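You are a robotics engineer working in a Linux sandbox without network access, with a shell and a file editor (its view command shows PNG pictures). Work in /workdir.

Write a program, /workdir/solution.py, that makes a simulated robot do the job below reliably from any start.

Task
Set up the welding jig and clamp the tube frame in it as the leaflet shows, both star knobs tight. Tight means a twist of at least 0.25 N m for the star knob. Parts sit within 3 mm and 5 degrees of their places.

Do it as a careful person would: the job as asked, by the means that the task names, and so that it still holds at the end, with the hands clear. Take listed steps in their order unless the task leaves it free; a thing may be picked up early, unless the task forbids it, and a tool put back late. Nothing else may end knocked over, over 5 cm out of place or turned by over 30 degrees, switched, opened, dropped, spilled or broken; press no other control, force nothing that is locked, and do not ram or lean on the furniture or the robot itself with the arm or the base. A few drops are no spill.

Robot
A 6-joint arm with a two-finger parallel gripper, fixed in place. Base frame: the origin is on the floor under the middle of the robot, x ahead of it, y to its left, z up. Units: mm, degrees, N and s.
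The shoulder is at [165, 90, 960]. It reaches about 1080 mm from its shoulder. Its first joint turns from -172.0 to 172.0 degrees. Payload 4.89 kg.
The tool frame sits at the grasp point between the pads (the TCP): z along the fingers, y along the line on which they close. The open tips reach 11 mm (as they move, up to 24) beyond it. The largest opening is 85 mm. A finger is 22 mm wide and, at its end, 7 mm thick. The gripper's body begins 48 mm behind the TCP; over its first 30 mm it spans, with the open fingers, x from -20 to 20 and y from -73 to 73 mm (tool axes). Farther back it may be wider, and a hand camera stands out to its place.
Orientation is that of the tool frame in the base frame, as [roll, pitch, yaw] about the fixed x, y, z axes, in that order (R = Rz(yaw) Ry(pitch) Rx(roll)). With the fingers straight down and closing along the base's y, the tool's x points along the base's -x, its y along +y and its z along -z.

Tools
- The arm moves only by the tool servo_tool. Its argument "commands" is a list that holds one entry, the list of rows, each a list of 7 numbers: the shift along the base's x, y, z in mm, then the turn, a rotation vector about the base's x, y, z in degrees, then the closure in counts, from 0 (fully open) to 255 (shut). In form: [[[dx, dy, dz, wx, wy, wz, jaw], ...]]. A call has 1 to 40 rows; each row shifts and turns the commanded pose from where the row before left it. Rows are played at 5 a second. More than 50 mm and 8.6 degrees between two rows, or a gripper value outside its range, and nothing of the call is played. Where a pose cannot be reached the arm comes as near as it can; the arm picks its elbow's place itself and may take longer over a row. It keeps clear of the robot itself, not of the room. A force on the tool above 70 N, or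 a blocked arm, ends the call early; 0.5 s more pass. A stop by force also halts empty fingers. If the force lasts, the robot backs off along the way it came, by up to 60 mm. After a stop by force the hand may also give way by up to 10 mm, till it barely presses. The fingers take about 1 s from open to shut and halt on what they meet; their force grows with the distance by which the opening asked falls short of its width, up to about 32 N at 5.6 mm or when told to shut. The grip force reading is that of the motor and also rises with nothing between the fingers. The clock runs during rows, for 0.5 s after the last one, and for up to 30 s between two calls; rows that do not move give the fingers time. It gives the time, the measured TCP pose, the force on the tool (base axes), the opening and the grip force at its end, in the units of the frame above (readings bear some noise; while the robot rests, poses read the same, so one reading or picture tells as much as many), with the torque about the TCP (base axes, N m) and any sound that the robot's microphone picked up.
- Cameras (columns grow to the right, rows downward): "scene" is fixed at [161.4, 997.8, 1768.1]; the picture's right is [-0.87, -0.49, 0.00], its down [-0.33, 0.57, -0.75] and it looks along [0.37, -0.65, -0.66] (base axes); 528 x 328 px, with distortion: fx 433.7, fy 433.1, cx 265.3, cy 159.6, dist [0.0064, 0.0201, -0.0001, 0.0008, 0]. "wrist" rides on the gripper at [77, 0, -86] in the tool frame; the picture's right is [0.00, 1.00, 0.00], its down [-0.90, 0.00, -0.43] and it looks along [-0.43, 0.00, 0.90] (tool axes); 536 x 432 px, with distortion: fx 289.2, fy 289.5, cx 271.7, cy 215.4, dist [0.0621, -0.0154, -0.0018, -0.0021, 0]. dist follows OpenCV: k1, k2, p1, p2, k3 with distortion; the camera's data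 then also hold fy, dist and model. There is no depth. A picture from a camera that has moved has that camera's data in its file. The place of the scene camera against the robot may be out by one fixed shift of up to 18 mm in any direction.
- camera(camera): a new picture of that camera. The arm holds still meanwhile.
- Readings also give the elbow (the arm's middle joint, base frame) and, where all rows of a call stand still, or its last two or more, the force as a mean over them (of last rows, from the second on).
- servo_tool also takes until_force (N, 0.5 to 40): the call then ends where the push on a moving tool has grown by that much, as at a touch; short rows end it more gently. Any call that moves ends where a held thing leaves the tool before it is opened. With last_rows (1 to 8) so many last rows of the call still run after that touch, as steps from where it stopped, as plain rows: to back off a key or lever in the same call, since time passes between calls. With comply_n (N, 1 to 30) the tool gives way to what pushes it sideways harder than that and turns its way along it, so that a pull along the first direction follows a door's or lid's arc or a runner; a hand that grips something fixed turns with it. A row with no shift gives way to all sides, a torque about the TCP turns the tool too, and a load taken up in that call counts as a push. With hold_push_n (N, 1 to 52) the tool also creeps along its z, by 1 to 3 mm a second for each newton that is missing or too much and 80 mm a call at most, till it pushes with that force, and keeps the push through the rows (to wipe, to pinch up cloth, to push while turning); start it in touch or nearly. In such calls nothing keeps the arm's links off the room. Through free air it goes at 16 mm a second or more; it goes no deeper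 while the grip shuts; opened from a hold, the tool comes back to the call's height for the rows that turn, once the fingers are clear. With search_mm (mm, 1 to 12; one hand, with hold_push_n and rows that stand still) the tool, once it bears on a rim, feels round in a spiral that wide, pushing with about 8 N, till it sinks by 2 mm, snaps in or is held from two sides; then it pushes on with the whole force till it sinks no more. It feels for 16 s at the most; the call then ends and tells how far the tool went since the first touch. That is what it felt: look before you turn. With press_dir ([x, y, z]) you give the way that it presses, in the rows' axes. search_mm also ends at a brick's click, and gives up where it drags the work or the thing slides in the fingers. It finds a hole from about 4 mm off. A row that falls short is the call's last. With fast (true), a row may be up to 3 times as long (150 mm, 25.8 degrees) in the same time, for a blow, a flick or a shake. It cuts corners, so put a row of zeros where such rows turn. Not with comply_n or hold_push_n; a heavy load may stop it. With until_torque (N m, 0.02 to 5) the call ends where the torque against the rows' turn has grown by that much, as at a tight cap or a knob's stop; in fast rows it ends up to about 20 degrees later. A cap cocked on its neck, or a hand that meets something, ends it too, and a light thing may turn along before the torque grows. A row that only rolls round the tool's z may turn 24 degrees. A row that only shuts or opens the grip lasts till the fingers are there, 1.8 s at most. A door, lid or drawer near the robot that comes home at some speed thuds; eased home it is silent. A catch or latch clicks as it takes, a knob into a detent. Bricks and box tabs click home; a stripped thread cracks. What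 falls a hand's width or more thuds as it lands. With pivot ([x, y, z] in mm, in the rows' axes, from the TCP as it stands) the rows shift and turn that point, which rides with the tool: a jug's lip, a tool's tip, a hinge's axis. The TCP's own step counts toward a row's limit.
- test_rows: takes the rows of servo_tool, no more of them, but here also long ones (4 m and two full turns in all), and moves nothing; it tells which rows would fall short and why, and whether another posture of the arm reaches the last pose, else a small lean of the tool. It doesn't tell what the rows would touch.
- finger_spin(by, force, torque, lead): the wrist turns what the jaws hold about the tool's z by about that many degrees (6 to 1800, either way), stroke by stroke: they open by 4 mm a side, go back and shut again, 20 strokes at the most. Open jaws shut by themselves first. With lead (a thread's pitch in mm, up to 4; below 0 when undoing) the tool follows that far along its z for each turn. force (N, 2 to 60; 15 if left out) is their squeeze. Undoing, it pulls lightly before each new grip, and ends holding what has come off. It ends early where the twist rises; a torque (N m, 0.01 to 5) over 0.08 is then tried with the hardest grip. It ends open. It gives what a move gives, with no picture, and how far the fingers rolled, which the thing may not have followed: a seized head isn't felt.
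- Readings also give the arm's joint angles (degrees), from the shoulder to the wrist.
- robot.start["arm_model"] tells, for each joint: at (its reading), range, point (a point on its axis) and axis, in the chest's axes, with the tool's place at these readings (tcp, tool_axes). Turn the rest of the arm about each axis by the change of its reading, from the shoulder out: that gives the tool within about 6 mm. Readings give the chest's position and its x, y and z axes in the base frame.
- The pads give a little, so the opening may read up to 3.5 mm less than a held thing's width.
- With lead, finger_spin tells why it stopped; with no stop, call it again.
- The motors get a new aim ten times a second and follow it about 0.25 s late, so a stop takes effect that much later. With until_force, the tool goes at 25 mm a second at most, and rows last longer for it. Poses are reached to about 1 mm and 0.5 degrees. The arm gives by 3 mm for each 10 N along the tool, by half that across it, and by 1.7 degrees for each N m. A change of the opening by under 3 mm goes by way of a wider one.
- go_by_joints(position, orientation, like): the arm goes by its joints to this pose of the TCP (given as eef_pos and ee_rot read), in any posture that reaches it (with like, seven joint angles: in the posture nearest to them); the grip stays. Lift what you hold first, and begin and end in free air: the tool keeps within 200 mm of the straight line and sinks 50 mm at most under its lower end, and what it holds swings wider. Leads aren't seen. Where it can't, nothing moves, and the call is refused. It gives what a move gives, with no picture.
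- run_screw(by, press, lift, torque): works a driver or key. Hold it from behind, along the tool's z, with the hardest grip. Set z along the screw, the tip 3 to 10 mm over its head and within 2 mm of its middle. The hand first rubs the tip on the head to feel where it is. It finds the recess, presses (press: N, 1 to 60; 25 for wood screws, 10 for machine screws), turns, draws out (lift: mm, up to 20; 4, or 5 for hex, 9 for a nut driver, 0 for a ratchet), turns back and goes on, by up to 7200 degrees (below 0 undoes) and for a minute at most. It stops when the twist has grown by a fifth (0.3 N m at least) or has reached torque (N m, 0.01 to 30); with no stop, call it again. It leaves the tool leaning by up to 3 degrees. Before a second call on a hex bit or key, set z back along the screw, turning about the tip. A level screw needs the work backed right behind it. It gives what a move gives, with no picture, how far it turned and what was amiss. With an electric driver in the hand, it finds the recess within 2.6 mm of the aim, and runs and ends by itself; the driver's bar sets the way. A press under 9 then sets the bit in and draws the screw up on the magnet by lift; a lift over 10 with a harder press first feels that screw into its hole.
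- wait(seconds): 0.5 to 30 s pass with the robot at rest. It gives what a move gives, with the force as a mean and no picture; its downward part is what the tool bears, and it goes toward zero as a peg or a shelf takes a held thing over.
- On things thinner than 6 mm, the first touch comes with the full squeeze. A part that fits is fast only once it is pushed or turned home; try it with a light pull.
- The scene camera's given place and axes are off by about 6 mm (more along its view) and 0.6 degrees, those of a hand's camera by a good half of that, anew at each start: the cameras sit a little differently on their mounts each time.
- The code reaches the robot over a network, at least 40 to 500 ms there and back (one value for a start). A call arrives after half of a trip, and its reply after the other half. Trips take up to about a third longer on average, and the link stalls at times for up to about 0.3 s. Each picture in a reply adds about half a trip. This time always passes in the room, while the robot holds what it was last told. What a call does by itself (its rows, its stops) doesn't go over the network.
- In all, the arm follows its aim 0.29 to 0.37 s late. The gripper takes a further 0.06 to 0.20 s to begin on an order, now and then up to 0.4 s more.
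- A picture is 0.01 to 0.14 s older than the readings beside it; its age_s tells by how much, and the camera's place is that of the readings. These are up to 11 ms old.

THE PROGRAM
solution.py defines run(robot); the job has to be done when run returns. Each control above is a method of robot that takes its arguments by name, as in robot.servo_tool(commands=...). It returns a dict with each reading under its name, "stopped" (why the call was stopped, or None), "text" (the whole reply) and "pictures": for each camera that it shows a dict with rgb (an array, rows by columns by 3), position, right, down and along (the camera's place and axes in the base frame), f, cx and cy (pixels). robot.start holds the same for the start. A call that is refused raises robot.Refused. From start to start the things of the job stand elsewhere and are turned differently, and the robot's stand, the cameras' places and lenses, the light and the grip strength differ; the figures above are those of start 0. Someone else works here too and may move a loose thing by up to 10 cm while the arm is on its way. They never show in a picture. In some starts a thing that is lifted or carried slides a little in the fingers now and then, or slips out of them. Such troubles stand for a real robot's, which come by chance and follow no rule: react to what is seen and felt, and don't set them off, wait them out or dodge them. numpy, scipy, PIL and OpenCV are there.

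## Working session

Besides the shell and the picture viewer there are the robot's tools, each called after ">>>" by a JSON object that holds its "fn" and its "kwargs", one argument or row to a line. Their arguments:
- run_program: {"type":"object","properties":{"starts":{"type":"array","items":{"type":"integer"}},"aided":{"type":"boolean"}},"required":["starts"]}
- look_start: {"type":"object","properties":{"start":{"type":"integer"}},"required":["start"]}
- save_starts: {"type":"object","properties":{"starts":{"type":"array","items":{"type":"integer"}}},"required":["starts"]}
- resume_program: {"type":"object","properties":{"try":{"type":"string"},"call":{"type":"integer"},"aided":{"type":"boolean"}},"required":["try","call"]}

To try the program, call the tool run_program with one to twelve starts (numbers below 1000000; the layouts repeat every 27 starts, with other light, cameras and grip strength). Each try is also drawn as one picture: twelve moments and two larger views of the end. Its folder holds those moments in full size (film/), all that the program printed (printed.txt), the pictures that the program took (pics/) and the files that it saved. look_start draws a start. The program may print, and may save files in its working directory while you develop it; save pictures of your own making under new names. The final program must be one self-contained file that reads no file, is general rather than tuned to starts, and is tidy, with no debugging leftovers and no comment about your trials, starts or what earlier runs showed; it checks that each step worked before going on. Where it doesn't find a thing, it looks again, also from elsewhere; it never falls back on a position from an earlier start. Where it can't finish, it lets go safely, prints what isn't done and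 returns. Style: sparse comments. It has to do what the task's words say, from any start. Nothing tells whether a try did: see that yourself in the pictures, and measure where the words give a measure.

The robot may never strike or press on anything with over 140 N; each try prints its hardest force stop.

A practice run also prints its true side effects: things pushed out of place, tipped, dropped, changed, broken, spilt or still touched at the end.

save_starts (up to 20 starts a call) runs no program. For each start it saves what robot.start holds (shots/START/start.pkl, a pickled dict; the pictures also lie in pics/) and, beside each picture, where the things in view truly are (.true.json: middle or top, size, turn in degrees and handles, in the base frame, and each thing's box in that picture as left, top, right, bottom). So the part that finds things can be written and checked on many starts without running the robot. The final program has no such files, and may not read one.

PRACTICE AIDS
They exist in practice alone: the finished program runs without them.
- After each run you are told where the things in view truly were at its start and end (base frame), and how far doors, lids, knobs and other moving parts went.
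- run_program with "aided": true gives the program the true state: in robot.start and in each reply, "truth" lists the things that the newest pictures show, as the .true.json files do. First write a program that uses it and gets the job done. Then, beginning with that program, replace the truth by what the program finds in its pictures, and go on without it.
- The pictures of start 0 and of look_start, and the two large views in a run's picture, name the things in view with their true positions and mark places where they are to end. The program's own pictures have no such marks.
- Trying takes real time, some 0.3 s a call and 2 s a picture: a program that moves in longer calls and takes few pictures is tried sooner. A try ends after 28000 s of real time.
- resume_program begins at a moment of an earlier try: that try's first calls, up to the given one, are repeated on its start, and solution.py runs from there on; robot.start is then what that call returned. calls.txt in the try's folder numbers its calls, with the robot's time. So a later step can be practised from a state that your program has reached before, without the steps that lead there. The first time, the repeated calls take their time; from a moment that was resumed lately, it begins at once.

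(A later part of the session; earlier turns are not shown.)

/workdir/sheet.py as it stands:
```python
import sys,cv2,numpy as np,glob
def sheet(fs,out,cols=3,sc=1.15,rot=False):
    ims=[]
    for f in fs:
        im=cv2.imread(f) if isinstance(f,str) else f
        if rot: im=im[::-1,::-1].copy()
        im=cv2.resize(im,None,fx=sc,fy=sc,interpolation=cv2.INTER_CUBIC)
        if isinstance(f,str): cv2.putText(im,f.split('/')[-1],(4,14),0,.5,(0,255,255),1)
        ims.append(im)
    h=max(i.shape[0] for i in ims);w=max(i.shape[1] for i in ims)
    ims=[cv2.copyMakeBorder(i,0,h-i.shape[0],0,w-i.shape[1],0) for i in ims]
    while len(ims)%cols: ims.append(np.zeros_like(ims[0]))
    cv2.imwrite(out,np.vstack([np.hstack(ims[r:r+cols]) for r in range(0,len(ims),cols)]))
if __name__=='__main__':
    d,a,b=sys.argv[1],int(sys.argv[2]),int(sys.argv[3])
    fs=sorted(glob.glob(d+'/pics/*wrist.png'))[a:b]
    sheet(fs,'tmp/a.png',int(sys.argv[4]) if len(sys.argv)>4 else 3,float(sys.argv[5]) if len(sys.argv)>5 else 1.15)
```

```bash
cd /workdir && ls -la . src && wc -l src/*.py && cat build.py dev.py
```

```text
.:
total 144
drwxr-xr-x  9 agent agent  4096 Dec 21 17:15 .
drwxr-xr-x 22 root  root   4096 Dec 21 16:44 ..
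-rw-r--r--  1 agent agent   218 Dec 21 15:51 build.py
drwxr-xr-x 10 agent agent  4096 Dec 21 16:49 data
-rw-r--r--  1 agent agent  1660 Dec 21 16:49 dev.py
-rw-r--r--  1 agent agent  1850 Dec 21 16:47 exp_survey.py
-rw-r--r--  1 agent agent  1713 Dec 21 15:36 explib.py
-rw-r--r--  1 agent agent   786 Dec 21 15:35 geo.py
drwxr-xr-x  2 agent agent  4096 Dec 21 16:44 pics
drwxr-xr-x 30 agent agent  4096 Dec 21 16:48 runs
-rw-r--r--  1 agent agent   925 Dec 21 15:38 sheet.py
drwxr-xr-x 42 agent agent  4096 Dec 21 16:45 shots
-rw-r--r--  1 agent agent 41025 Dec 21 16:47 solution.py
drwxr-xr-x  2 agent agent  4096 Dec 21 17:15 src
drwxr-xr-x  3 agent agent  4096 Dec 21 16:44 start0
-rw-r--r--  1 agent agent   719 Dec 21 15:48 t1.py
-rw-r--r--  1 agent agent   912 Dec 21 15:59 t2.py
-rw-r--r--  1 agent agent   676 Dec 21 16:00 t3.py
-rw-r--r--  1 agent agent  1343 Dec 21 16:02 t4.py
-rw-r--r--  1 agent agent  1832 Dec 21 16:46 t5.py
-rw-r--r--  1 agent agent  1373 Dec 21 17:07 t6.py
-rw-r--r--  1 agent agent   764 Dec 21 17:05 t7.py
-rw-r--r--  1 agent agent   690 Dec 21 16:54 t8.py
-rw-r--r--  1 agent agent  1552 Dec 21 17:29 t9.py
drwxr-xr-x  2 agent agent  4096 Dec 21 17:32 tmp

src:
total 76
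drwxr-xr-x 2 agent agent  4096 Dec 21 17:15 .
drwxr-xr-x 9 agent agent  4096 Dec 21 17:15 ..
-rw-r--r-- 1 agent agent  8845 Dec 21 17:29 a_base.py
-rw-r--r-- 1 agent agent  4707 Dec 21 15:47 b_plate.py
-rw-r--r-- 1 agent agent  8176 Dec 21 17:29 c_kinds.py
-rw-r--r-- 1 agent agent 14612 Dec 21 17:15 d_find.py
-rw-r--r-- 1 agent agent  4670 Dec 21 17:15 e_bench.py
-rw-r--r-- 1 agent agent  5948 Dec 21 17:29 m_arm.py
-rw-r--r-- 1 agent agent  7319 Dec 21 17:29 n_plan.py
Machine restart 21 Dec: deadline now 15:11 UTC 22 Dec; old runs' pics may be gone
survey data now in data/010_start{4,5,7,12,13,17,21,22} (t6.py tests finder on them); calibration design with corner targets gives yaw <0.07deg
  217 src/a_base.py
  100 src/b_plate.py
  170 src/c_kinds.py
  250 src/d_find.py
   82 src/e_bench.py
  126 src/m_arm.py
  154 src/n_plan.py
 1099 total
import glob,sys
src=''.join(open(f).read() for f in sorted(glob.glob('/workdir/src/[a-y]_*.py')))
tail=sys.argv[1:] or ['src/z_run.py']
open('/workdir/solution.py','w').write(src+''.join(open(f).read() for f in tail))
import glob,pickle,json,cv2,numpy as np,time
for _f in sorted(glob.glob('/workdir/src/[a-y]_*.py')): exec(compile(open(_f).read(),_f,'exec'))
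from sheet import sheet
import os
RD=lambda d: f'data/{d}' if os.path.exists(f'data/{d}') else f'runs/{d}'
def tool_of(r): return Pose(np.array(r['eef_pos'],float),Rotation.from_euler('xyz',r['ee_rot'],degrees=True).as_matrix())
def pload(f):
    c=json.load(open(f.replace('.png','.json'))); c['rgb']=cv2.imread(f)[:,:,::-1].copy(); return c
def vload(f,mount=np.zeros(6),opening=85): return View(pload(f),mount,opening)
def wr(d): return sorted(glob.glob(f'{RD(d)}/pics/*wrist.png'))
def bgr(v): return np.ascontiguousarray(v.rgb[:,:,::-1].astype(np.uint8))
def cont(im,m,c=(0,255,0)): cv2.drawContours(im,cv2.findContours(m.astype(np.uint8),cv2.RETR_LIST,cv2.CHAIN_APPROX_NONE)[0],-1,c,1); return im
def survey(d):
    L=pickle.load(open(f'{RD(d)}/log.pkl','rb'))
    return Pose(L['jig'][0],turn(UP,L['jig'][1])),[vload(f,L['mount']) for f in wr(d)[-18:]],L
SURV=[d.split('/')[-1] for d in sorted(glob.glob('data/010_*'))]
TN={'stop pin':'stop pin','long tube':'long frame tube','short tube':'short frame tube','locating pin':'locating pin','hinge barrel':'hinge barrel','bridge clamp':'bridge clamp','washer':'thick washer','star knob':'star knob'}
def overlay(v,things,c=(0,255,0)):
    im=cv2.resize(bgr(v),None,fx=2,fy=2,interpolation=cv2.INTER_CUBIC)
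    for t in things:
        if v.frames(t.cloud()).any():
            for p in t.outline(v,3)[1]:
                q=(p*2+.5).round().astype(int)
                if 0<=q[0]<im.shape[1]-1 and 0<=q[1]<im.shape[0]-1: im[q[1]:q[1]+2,q[0]:q[0]+2]=c
    return im
```

```bash
cd /workdir && cat src/a_base.py src/b_plate.py
```

```text
"""Sets up the welding jig as its leaflet shows and clamps the tube frame in it."""
import functools
import itertools
from dataclasses import dataclass, field

import cv2
import numpy as np
from scipy import ndimage
from scipy.optimize import least_squares
from scipy.spatial import ConvexHull
from scipy.spatial.transform import Rotation

UP = np.array([0.0, 0.0, 1.0])
TOOL_DOWN = np.diag([-1.0, 1.0, -1.0])
CAMERA_AT = np.array([76.8, 0.0, -86.3])
CAMERA_LEAN = 25.5

# The jig's frame: origin in the middle of the plate's top, x from row A to row E, y from column 7 to column 1.
PITCH = 50.0
HOLE_RADIUS = 8.0
PLATE_HALF = np.array([125.0, 175.0])
PLATE_HEIGHT = 32.0
ROWS = "ABCDE"
STUDS = ("C3", "C5")
WORK_AREA = ((-196.0, 400.0), (-680.0, 680.0))
HOLES = [r + str(c) for r in ROWS for c in range(1, 8) if r + str(c) not in STUDS]


class Trouble(Exception):
    """A step could not be done."""


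def unit(v):
    v = np.asarray(v, float)
    return v / np.maximum(np.linalg.norm(v, axis=-1, keepdims=True), 1e-9)


def cross(a, b):
    return np.array([a[1] * b[2] - a[2] * b[1], a[2] * b[0] - a[0] * b[2], a[0] * b[1] - a[1] * b[0]])


def turn(axis, degrees):
    return Rotation.from_rotvec(unit(axis) * np.radians(degrees)).as_matrix()


def turn_between(a, b):
    """Rotation vector in degrees that takes orientation a to b."""
    return Rotation.from_matrix(b @ a.T).as_rotvec(degrees=True)


def heading(v):
    return np.degrees(np.arctan2(v[1], v[0]))


def wrap(degrees, period=360.0):
    return (degrees + period / 2) % period - period / 2


def level(degrees):
    return np.array([np.cos(np.radians(degrees)), np.sin(np.radians(degrees)), 0.0])


def tool_axes(yaw, lean=0.0):
    """Fingers down, camera facing along yaw; a positive lean swings the fingers that way."""
    return turn(UP, yaw) @ turn([0, 1, 0], -lean) @ TOOL_DOWN


def ring(radius, z=0.0, n=24):
    a = np.arange(n) * 2 * np.pi / n
    return np.c_[radius * np.cos(a), radius * np.sin(a), np.full(n, float(z))]


def box(xs, ys, zs):
    return np.array(list(itertools.product(xs, ys, zs)), float)


def hole_at(name):
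    return np.array([(ROWS.index(name[0]) - 2) * PITCH, (4 - int(name[1])) * PITCH, 0.0])


@dataclass
class Pose:
    p: np.ndarray
    R: np.ndarray = field(default_factory=lambda: np.eye(3))

    def __call__(self, points):
        return np.asarray(points, float) @ self.R.T + self.p

    def __matmul__(self, other):
        return Pose(self(other.p), self.R @ other.R)

    def inverse(self):
        return Pose(-self.R.T @ self.p, self.R.T)

    def moved(self, shift):
        return Pose(self.p + shift, self.R)


CAMERA = Pose(CAMERA_AT, turn([0, 1, 0], -CAMERA_LEAN) @ turn(UP, 90))


def tip_reach(opening):
    """How far the finger tips reach beyond the TCP at this opening."""
    return min(np.sqrt(57.0 ** 2 - (opening / 2 - 5.0) ** 2) - 32.0, 24.0)


def hand_blocks(opening):
    """Convex blocks, in the tool frame, that together cover the fingers and the gripper's body."""
    w, tip = opening / 2, tip_reach(opening)
    blocks = []
    for s in (-1, 1):
        pad = box((-11, 11), (s * w, s * (w + 7)), (tip,))
        root = box((-11, 11), (s * w, s * (w + 14)), (tip - 38,))
        joint = box((-14, 14), (s * (w - 1), s * (w + 31)), (tip - 44, tip - 56))
        knuckle = box((-20, 20), (s * 6, s * 73), (-70, -85))
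        blocks += [np.vstack([pad, root]), np.vstack([root, joint]), np.vstack([joint, knuckle])]
    return blocks + [box((-20, 20), (-32, 32), (-48, -85))]


class View:
    """One picture of the wrist camera, with its pose corrected by the calibrated mount error."""

    def __init__(self, picture, mount, opening):
        self.rgb = np.asarray(picture["rgb"], np.float32)
        self.size = np.array(self.rgb.shape[1::-1])
        self.focal = np.array([picture["f"], picture.get("fy", picture["f"])], float)
        self.centre = np.array([picture["cx"], picture["cy"]], float)
        self.dist = np.array(picture.get("dist", np.zeros(5)), float)
        axes = np.array([picture["right"], picture["down"], picture["along"]], float).T
        self.given = Pose(np.array(picture["position"], float), Rotation.from_matrix(axes).as_matrix())
        self.remount(mount)
        self.tool = self.given @ CAMERA.inverse()
        self.clear = 1 - cv2.dilate(self.draw([self.tool(b) for b in hand_blocks(opening)]), np.ones((7, 7)))

    def remount(self, mount):
        self.pose = self.given @ Pose(mount[:3], Rotation.from_rotvec(mount[3:], degrees=True).as_matrix())

    def project(self, points):
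        q = (np.asarray(points, float) - self.pose.p) @ self.pose.R
        xy = q[..., :2] / np.maximum(q[..., 2:], 1.0)
        x, y = xy[..., 0], xy[..., 1]
        r2 = np.minimum(x * x + y * y, 2.0)
        k1, k2, p1, p2, k3 = self.dist
        gain = 1 + r2 * (k1 + r2 * (k2 + r2 * k3))
        xc, yc = np.clip(x, -1.5, 1.5), np.clip(y, -1.5, 1.5)
        u = x * gain + 2 * p1 * xc * yc + p2 * (r2 + 2 * xc * xc)
        v = y * gain + p1 * (r2 + 2 * yc * yc) + 2 * p2 * xc * yc
        return np.clip(np.stack([u, v], -1) * self.focal + self.centre, -4000, 4000)

    def rays(self, pixels):
        matrix = np.array([[self.focal[0], 0, self.centre[0]], [0, self.focal[1], self.centre[1]], [0, 0, 1]])
        xy = cv2.undistortPoints(np.array(pixels, float).reshape(-1, 1, 2), matrix, self.dist)[:, 0]
        return unit(np.c_[xy, np.ones(len(xy))] @ self.pose.R.T)

    def on_level(self, pixels, z):
        d = self.rays(pixels)
        return self.pose.p + d * ((z - self.pose.p[2]) / np.minimum(d[:, 2], -1e-3))[:, None]

    def sample(self, image, pixels):
        uv = np.asarray(pixels, np.float32)
        grid = uv if uv.ndim == 3 else uv.reshape(-1, 1, 2)
        out = cv2.remap(image, grid[..., 0], grid[..., 1], cv2.INTER_LINEAR, borderMode=cv2.BORDER_CONSTANT)
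        return out.reshape(uv.shape[:-1] + image.shape[2:])

    def sees(self, pixels):
        return self.sample(self.clear.astype(np.float32), pixels) > 0.99

    def frames(self, points):
        """Which of the points fall within the picture."""
        pixels = self.project(points)
        ahead = (points - self.pose.p) @ self.pose.R[:, 2] > 20
        return ahead & np.all((pixels > 0) & (pixels < self.size), -1)

    def sight(self):
        """The direction of each pixel's ray."""
        coarse = np.mgrid[0:self.size[1] + 8:8, 0:self.size[0] + 8:8][::-1].transpose(1, 2, 0)
        rays = self.rays(coarse).reshape(coarse.shape[:2] + (3,)).astype(np.float32)
        return self.sample(rays, np.mgrid[0:self.size[1], 0:self.size[0]][::-1].transpose(1, 2, 0) / 8)

    def cover(self, things):
        """Mask of the pixels whose rays meet one of these large things."""
        rays = self.sight()[::2, ::2]
        ends = self.pose.p + 3000 * rays.reshape(-1, 3)
        hit = np.any([thing.hides(self.pose.p, ends) for thing in things], 0).reshape(rays.shape[:2])
        return cv2.resize(hit.astype(np.uint8), tuple(map(int, self.size)), interpolation=cv2.INTER_NEAREST)

    def draw(self, blocks):
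        """Mask of the pixels that these convex blocks cover."""
        mask = np.zeros(self.rgb.shape[:2], np.uint8)
        for block in blocks:
            hull = cv2.convexHull(np.round(self.project(block) * 16).astype(np.int32))
            cv2.fillConvexPoly(mask, hull, 1, shift=4)
        return mask

    def edges(self, pixels, normals, reach, image=None):
        """Offset along each normal to the strongest colour step within reach, and that step's strength."""
        steps = np.arange(-reach - 1.0, reach + 1.01, 0.25)
        lines = pixels[:, None] + normals[:, None] * steps[None, :, None]
        values = self.sample(self.rgb if image is None else image, lines)
        slope = ndimage.gaussian_filter1d(values.reshape(len(pixels), len(steps), -1), 2.5, axis=1, order=1)
        strength = 4 * np.linalg.norm(slope, axis=2)
        best = 4 + np.argmax((strength * np.exp(-0.25 * (steps / reach) ** 2))[:, 4:-4], axis=1)
        i = np.arange(len(pixels))
        before, at, after = strength[i, best - 1], strength[i, best], strength[i, best + 1]
        bend = before - 2 * at + after
        offset = steps[best] + 0.25 * np.clip(0.5 * (before - after) / np.minimum(bend, -1e-6), -1, 1)
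        good = (best > 4) & (best < len(steps) - 5) & self.sees(lines[:, 0]) & self.sees(lines[:, -1])
        return offset, np.where(good, at, 0.0)


def outward_normals(outline):
    """Unit normals of a closed pixel outline that runs round a convex or star-shaped figure."""
    tangent = np.roll(outline, -1, -2) - np.roll(outline, 1, -2)
    normals = unit(np.stack([tangent[..., 1], -tangent[..., 0]], -1))
    outward = np.sum(normals * (outline - outline.mean(-2, keepdims=True)), (-1, -2), keepdims=True)
    return normals * np.sign(outward)


def dark_spots(view, z):
    """Places on the level z that look like holes in a dark grey plate."""
    step = 2.0
    middle = view.on_level([view.centre], z)[0]
    offsets = np.arange(-550, 551, step)
    grid = np.dstack(np.meshgrid(middle[0] + offsets, middle[1] + offsets, indexing="ij") + (np.full((len(offsets),) * 2, z),))
    pixels = view.project(grid)
    colour = view.sample(view.rgb, pixels) + 6.0
    shade = np.log(colour.mean(2))
    around = cv2.medianBlur(np.clip(shade * 45, 0, 255).astype(np.uint8), 17) / 45.0
    depth = around - cv2.GaussianBlur(shade, (0, 0), 1.6)
    wide = cv2.GaussianBlur(colour, (0, 0), 7.0)
    grey = np.log(wide.max(2) / wide.min(2)) < 0.55
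    seen = cv2.erode(view.sees(pixels).astype(np.uint8), np.ones((11, 11))) > 0
    peaks = (depth == ndimage.maximum_filter(depth, 13)) & (depth > 0.25) & grey & seen
    return grid[peaks][:, :2]


def find_plate(view, z):
    """The hole lattice in a picture: (pose, holes matched, whether all rows and columns show), or None."""
    spots = dark_spots(view, z)
    best = None
    for a, b in itertools.combinations(range(len(spots)), 2):
        if abs(np.linalg.norm(spots[b] - spots[a]) - PITCH) > 5:
            continue
        origin, along = complex(*spots[a]), complex(*(spots[b] - spots[a]))
        places = spots[:, 0] + 1j * spots[:, 1]
        for span in (1.6, 3.2, 7.5):
            cells = (places - origin) / along
            whole = np.round(cells)
            near = (np.abs(cells - whole) < 0.12) & (np.abs(cells) < span)
            if near.sum() < 4:
                break
            along, origin = np.linalg.lstsq(np.c_[whole[near], np.ones(near.sum())], places[near], rcond=None)[0]
        else:
            if best is None or near.sum() > len(best[0]):
                best = whole[near], origin, along
    if best is None or len(best[0]) < 12:
        return None
    cells, origin, along = best
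    windows = []
    for quarter, i, j in itertools.product((1, 1j), range(-7, 8), range(-7, 8)):
        local = (cells - complex(i, j)) / quarter
        inside = local[(np.abs(local.real) < 2.5) & (np.abs(local.imag) < 3.5)]
        if len(inside):
            windows.append((len(inside), -abs(inside.mean()), complex(i, j), quarter, inside))
    count, _, middle, quarter, inside = max(windows, key=lambda w: w[:2])
    centre, across = origin + along * middle, along * quarter
    complete = count >= 25 and np.ptp(inside.real) > 3.5 and np.ptp(inside.imag) > 5.5
    z = view.pose.p[2] - (view.pose.p[2] - z) * PITCH / abs(along)
    centre = view.pose.p[:2] + (np.array([centre.real, centre.imag]) - view.pose.p[:2]) * PITCH / abs(along)
    yaw = np.degrees(np.angle(across))
    if level(yaw)[:2] @ centre < 0:
        yaw += 180
    return Pose(np.r_[centre, z], turn(UP, yaw)), count, complete


def hole_rims(view, jig, names, reach):
    """Measured middles of these holes in the picture, as (points in the jig's frame, pixels)."""
    places, pixels = [], []
    grey = view.rgb.mean(2)
    for name in names:
        outline = view.project(jig(hole_at(name) + ring(HOLE_RADIUS)))
        normals = outward_normals(outline)
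        shift = np.zeros(2)
        for search in (reach, 2.0):
            offset, strength = view.edges(outline + shift, normals, search, grey)
            good = strength > max(0.3 * np.median(strength), 2.0)
            if good.sum() < 21:
                break
            design = np.c_[normals, np.ones(len(normals))][good]
            answer = np.linalg.lstsq(design, offset[good], rcond=None)[0]
            shift = shift + answer[:2]
        else:
            if np.std(design @ answer - offset[good]) < 0.25 and abs(answer[2]) < 0.8:
                places.append(hole_at(name))
                pixels.append(view.project(jig(hole_at(name))) + shift)
    return np.reshape(places, (-1, 3)), np.reshape(pixels, (-1, 2))


def calibrate(views, jig, mount):
    """Fits the jig's pose and the camera's mount error to the holes in these pictures."""
    def unpack(x):
        for view in views:
            view.remount(x[4:])
        return Pose(x[:3], turn(UP, x[3]))

    def misfit(x):
        pose = unpack(x)
        errors = [(v.project(pose(places)) - pixels).ravel() for v, (places, pixels) in zip(views, found)]
        return np.concatenate(errors + [x[4:7] * 0.1, x[7:] * 1.0])

    x = np.r_[jig.p, heading(jig.R[:, 0]), mount]
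    for reach in (6.0, 4.0, 2.5):
        found = [hole_rims(view, unpack(x), HOLES, reach) for view in views]
        fit = least_squares(misfit, x, loss="soft_l1", f_scale=0.3)
        x = fit.x
    return unpack(x), x[4:], [len(places) for places, _ in found], np.sqrt(np.mean(fit.fun ** 2))
```

```bash
cd /workdir && cat src/c_kinds.py src/e_bench.py
```

```text
def lathe(*profile):
    """Convex block turned from (radius, height) pairs."""
    return np.vstack([ring(radius, z) for radius, z in profile])


def skin(blocks, spacing):
    """Points spread over the surface of these convex blocks."""
    points = []
    for block in blocks:
        for a, b, c in block[ConvexHull(block).simplices]:
            n = int(max(np.linalg.norm(b - a), np.linalg.norm(c - a), np.linalg.norm(c - b)) / spacing * 1.5) + 1
            i, j = np.nonzero(np.add.outer(np.arange(n + 1), np.arange(n + 1)) <= n)
            points.append(a + np.outer(i / n, b - a) + np.outer(j / n, c - a))
    points = np.vstack(points)
    return points[np.unique(np.round(points / spacing), axis=0, return_index=True)[1]]


class Kind:
    """A rigid shape made of convex blocks. Its origin is in the middle of its underside, as it is mounted."""

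    def __init__(self, name, colour, blocks, period=0.0, tips=(), rims=(), spacing=3.0):
        self.name, self.colour, self.blocks = name, colour, blocks
        self.period, self.rims = period, rims
        self.cloud = skin(blocks, spacing)
        self.corners = np.vstack(blocks)
        self.low, self.high = self.corners.min(0), self.corners.max(0)
        self.height = self.high[2]
        self.middle = (self.low + self.high) / 2
        shrink = np.maximum(1 - 9 / (self.high - self.low), 0.5)
        self.core = self.middle + (np.random.default_rng(0).permutation(self.cloud)[:80] - self.middle) * shrink
        self.bounds = [block.min(0) for block in blocks], [block.max(0) for block in blocks]
        self.planes = [np.unique(ConvexHull(block).equations.round(6), axis=0) for block in blocks]
        self.rests = [np.eye(3)] + [turn(axis, degrees) for axis, degrees in tips]


def tube(name, length):
    """A mitred square tube along x, with its long face toward +y."""
    ends = [box((-half, half), (y,), (0, 25)) for half, y in ((length / 2, 12.5), (length / 2 - 25, -12.5))]
    return Kind(name, "steel", [np.vstack(ends)], 360.0, [(X, 90), (X, -90)])


def star_blocks():
    lobe = np.vstack([lathe((5.0, 13), (5.0, 26)) + [15, 0, 0], box((6,), (-10, 10), (13, 26))])
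    return [lathe((11, 0), (11, 13)), lathe((16, 13), (16, 26))] + [lobe @ turn(UP, 60 * i).T for i in range(6)]


X, Y = np.eye(3)[:2]
SHANK = 20.0
STOP = Kind("stop pin", "brass", [lathe((6.5, 0), (7.75, 2), (7.75, 20)), lathe((12.4, 20), (12.4, 49.5), (10.2, 52))],
            tips=[(Y, 90), (Y, 180)])
LOCATOR = Kind("locating pin", "steel", [lathe((6.5, 0), (7.8, 2), (7.8, 20)), lathe((11, 20), (11, 24)),
                                         lathe((5.7, 24), (5.7, 64), (4.2, 66))], tips=[(Y, 97)])
BARREL = Kind("hinge barrel", "rust", [lathe((11.5, 0), (11.5, 22))], tips=[(Y, 90)], rims=[(6.25, 22), (11.5, 22)])
WASHER = Kind("washer", "steel", [lathe((12, 0), (12, 10))], tips=[(Y, 90)], rims=[(5.6, 10)])
KNOB = Kind("star knob", "knob", star_blocks(), 60.0, rims=[(9, 26.5)])
CLAMP = Kind("bridge clamp", "red", [box((-85, 85), (-12.5, 12.5), (0, 12))], 180.0, [(X, 90)], [(5.6, 12)])
LONG_TUBE, SHORT_TUBE = tube("long tube", 274.0), tube("short tube", 174.0)


def places(names, z):
    return [Pose(hole_at(name) + z * UP) for name in names]


# The leaflet's steps in their order, with each part's place in the jig's frame.
PLACES = {
    STOP: places(("E2", "E6", "D1", "B7", "A2", "A6"), -SHANK),
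    LONG_TUBE: [Pose(75 * level(yaw), turn(UP, yaw - 90)) for yaw in (0, 180)],
    SHORT_TUBE: [Pose(125 * level(yaw), turn(UP, yaw - 90)) for yaw in (90, 270)],
    LOCATOR: places(("C2", "C6"), -SHANK),
    BARREL: places(("C2", "C6"), 4),
    CLAMP: places(STUDS, 25),
    WASHER: places(STUDS, 37),
    KNOB: places(STUDS, 47),
}
KINDS = tuple(PLACES)

PLATE = Kind("plate", None, [box((-125, 125), (-175, 175), (-PLATE_HEIGHT, 0)),
                             box((-20, 20), (-200, 200), (-PLATE_HEIGHT, -PLATE_HEIGHT + 10))], spacing=5.0)
BENCH_TOP = Kind("bench top", None, [box(*WORK_AREA, (-PLATE_HEIGHT - 1, -PLATE_HEIGHT))], spacing=100.0)
STUD = Kind("stud", None, [lathe((5, 0), (5, 55))])
RACK = Kind("rack", "blue", [box((-47, 47), (-98, 98), (0, 22))], 180.0, spacing=4.0)
SHEET = box((-3, 3), (-215, 215), (0, 305)) @ turn(Y, 31).T
LEAFLET = Kind("leaflet", None, [SHEET, box((0, 200), (-215, 215), (0, 4))], spacing=10.0)


@dataclass(eq=False)
class Thing:
    kind: Kind
    pose: Pose
    quality: float = 0.0

    @property
    def centre(self):
        return self.pose(self.kind.middle)

    @property
    def top(self):
        return self.pose(self.kind.corners)[:, 2].max()

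    @property
    def bottom(self):
        return self.pose(self.kind.corners)[:, 2].min()

    @property
    def upright(self):
        return self.pose.R[2, 2] > 0.98

    def blocks(self):
        return [self.pose(block) for block in self.kind.blocks]

    def cloud(self):
        return self.pose(self.kind.cloud)

    def covers(self, point, margin=0.0):
        """Whether the point lies over this thing's footprint."""
        local = self.pose.inverse()(point)
        return np.all((local > self.kind.low - margin)[:2] & (local < self.kind.high + margin)[:2])

    def gap(self, points, most=10.0):
        """About the least distance from these points to the thing, counted up to most."""
        x, y, z = self.pose.R.T @ (points - self.pose.p).T
        for planes, low, high in zip(self.kind.planes, *self.kind.bounds):
            near = np.flatnonzero((z > low[2] - most) & (z < high[2] + most) & (y > low[1] - most) & (y < high[1] + most)
                                  & (x > low[0] - most) & (x < high[0] + most))
            if len(near):
                most = min(most, (planes[:, :3] @ [x[near], y[near], z[near]] + planes[:, 3:]).max(0).min())
        return most

    def hides(self, eye, points):
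        """Which of the points lie behind this thing, seen from eye."""
        back = self.pose.inverse()
        eye, points = back(eye), back(points)
        hidden = np.zeros(len(points), bool)
        for planes in self.kind.planes:
            gap = planes[:, :3] @ eye + planes[:, 3] + 0.3
            rate = (points - eye) @ planes[:, :3].T
            meet = -gap / np.where(np.abs(rate) < 1e-9, 1e-9, rate)
            hidden |= np.where(rate < 0, meet, 0).max(1) < np.minimum(np.where(rate >= 0, meet, 1).min(1), 1)
        return hidden

    def rims(self, view):
        """Points on the circles of the top face, their pixels and the outward normals there."""
        points = self.pose([ring(radius, z, 36) for radius, z in self.kind.rims])
        pixels = view.project(points)
        return points.reshape(-1, 3), pixels.reshape(-1, 2), outward_normals(pixels).reshape(-1, 2)

    def outline(self, view, spacing=2.5):
        """Points on the thing's silhouette in this view, their pixels and the outward normals there."""
        hulls, points, normals, owner = [], [], [], []
        for block in self.blocks():
            pixels = view.project(block)
            order = cv2.convexHull(pixels.astype(np.float32), returnPoints=False)[:, 0]
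            corners, flat = block[order], pixels[order]
            sides = np.roll(flat, -1, 0) - flat
            outward = unit(np.c_[sides[:, 1], -sides[:, 0]])
            run = np.r_[0, np.cumsum(np.linalg.norm(sides, axis=1) + 1e-9)]
            at = np.linspace(0, run[-1], int(np.clip(run[-1] / spacing, 12, 160)), endpoint=False)
            side = np.searchsorted(run, at, "right") - 1
            share = (at - run[side]) / (run[side + 1] - run[side])
            points.append(corners[side] + share[:, None] * (np.roll(corners, -1, 0) - corners)[side])
            normals.append(outward[side])
            owner.append(np.full(len(at), len(hulls)))
            hulls.append((outward, np.sum(outward * flat, 1)))
        points, normals, owner = np.vstack(points), np.vstack(normals), np.concatenate(owner)
        pixels = view.project(points)
        keep = np.ones(len(points), bool)
        for i, (outward, offsets) in enumerate(hulls):
            keep &= (owner == i) | (((pixels + normals) @ outward.T - offsets).max(1) > 0)
        return points[keep], pixels[keep], normals[keep]

class Bench:
    """What is known of the work place: the fixed things, the loose parts and the parts already mounted."""

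    def __init__(self, jig, wood):
        self.jig, self.wood = jig, wood
        self.table = jig.p[2] - PLATE_HEIGHT
        self.plate = Thing(PLATE, jig)
        self.studs = [Thing(STUD, jig @ Pose(hole_at(name))) for name in STUDS]
        self.solids = [self.plate]
        self.rack = self.leaflet = None
        self.loose, self.mounted = [], []

    def evidence(self, view):
        """For each colour, a map from -1 (surely not such a part) to 1, with 0 where the picture can't tell."""
        maps = colour_evidence(view, self.wood)
        plate = view.cover([self.plate])
        on_plate = cv2.dilate(plate, np.ones((3, 3))) > 0
        if on_plate.any():
            shade = cv2.GaussianBlur(view.rgb.mean(2), (0, 0), 0.7)
            bright = np.clip((shade / np.median(shade[on_plate]) - 1.4) / 0.2, -0.5, 1)
            maps["rust"][on_plate] = -np.maximum.reduce([maps[name] for name in ("steel", "red", "brass", "blue")])[on_plate]
            maps["steel"][on_plate] = np.minimum(maps["steel"], bright)[on_plate]
            maps["knob"][on_plate] = np.maximum(maps["red"], 0)[on_plate]
            maps["brass"] += cv2.erode(plate, np.ones((5, 5)))
        if self.rack:
            rack = view.cover([self.rack])
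            maps["rust"][rack > 0] = -1
            maps["brass"] += 2 * cv2.erode(rack, np.ones((5, 5)))
        off_bench = view.cover([Thing(BENCH_TOP, self.jig)]) == 0
        for name in ("steel", "knob", "blue", "rust"):
            maps[name][off_bench] = 0
        unknown = view.draw([stud.blocks()[0] for stud in self.studs if view.frames(stud.cloud()).any()])
        unknown = cv2.dilate(unknown | view.cover([self.leaflet]), np.ones((7, 7))) | (1 - view.clear)
        return {name: np.clip(values, -1, 1) * (1 - unknown) for name, values in maps.items()}

    def floors(self, view, pixel):
        """Heights on which a thing seen at this pixel may rest, the bench top first."""
        return [self.table] + [solid.top for solid in self.solids if solid.covers(view.on_level([pixel], solid.top + 10)[0], 15)]

    def bears(self, thing, floor):
        """Whether something holds this thing up at that level."""
        for solid in self.solids:
            if solid.covers(thing.centre, 0 if floor > self.table else -26):
                return floor == solid.top
        return floor == self.table and Thing(BENCH_TOP, self.jig).covers(thing.centre)

    def observe(self, views, without=(), thorough=False):
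        """Brings the list of loose parts up to date with these pictures; returns the parts that are new."""
        finder = Finder(self, views, self.mounted + list(without))
        kept = []
        for thing in sorted(self.loose, key=lambda thing: np.linalg.norm(thing.centre - views[-1].pose.p)):
            if finder.confirm(thing):
                kept.append(thing)
                finder.explain(thing)
        new = finder.find([kind for kind in KINDS if self.lacks(kind, kept)], thorough)
        self.loose = kept + new
        return new

    def lacks(self, kind, loose):
        return sum(thing.kind is kind for thing in loose + self.mounted) < len(PLACES[kind])

    def things(self):
        return self.solids + self.studs + [self.leaflet] + self.mounted + self.loose

    def find_leaflet(self, view):
        """Places the leaflet by its lower edge and sides, where bright paper meets the bench top."""
        steel = np.clip(colour_evidence(view, self.wood)["steel"], -1, 1)
        shade = view.rgb.mean(2)
        paper = np.where(shade > 0.9 * np.median(shade[(steel < 0) & (view.clear > 0)]), steel, np.minimum(steel, 0))
        paper = cv2.GaussianBlur(paper * view.clear, (0, 0), 1.0)
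        slope = turn(Y, 31) @ UP
        foot = np.outer(np.linspace(-205, 205, 24), Y)
        inner = np.vstack([foot + 6 * slope] + [np.outer(np.linspace(10, 70, 6), slope) + s * 209 * Y for s in (-1, 1)])
        outer = np.vstack([foot - 6 * X] + [np.outer(np.linspace(10, 70, 6), slope) + s * 223 * Y for s in (-1, 1)])
        best, places = None, box(np.arange(140, 400, 4.0), np.arange(-240, 240, 6.0), (-PLATE_HEIGHT,))
        for yaw in np.arange(-35, 35.1, 1.5):
            score = sum(sign * view.sample(paper, view.project(self.jig(places[:, None] + points @ turn(UP, yaw).T))).mean(1)
                        for sign, points in ((0.5, inner), (-0.5, outer)))
            if best is None or score.max() > best.quality:
                best = Thing(LEAFLET, self.jig @ Pose(places[np.argmax(score)], turn(UP, yaw)), score.max())
        return best
```

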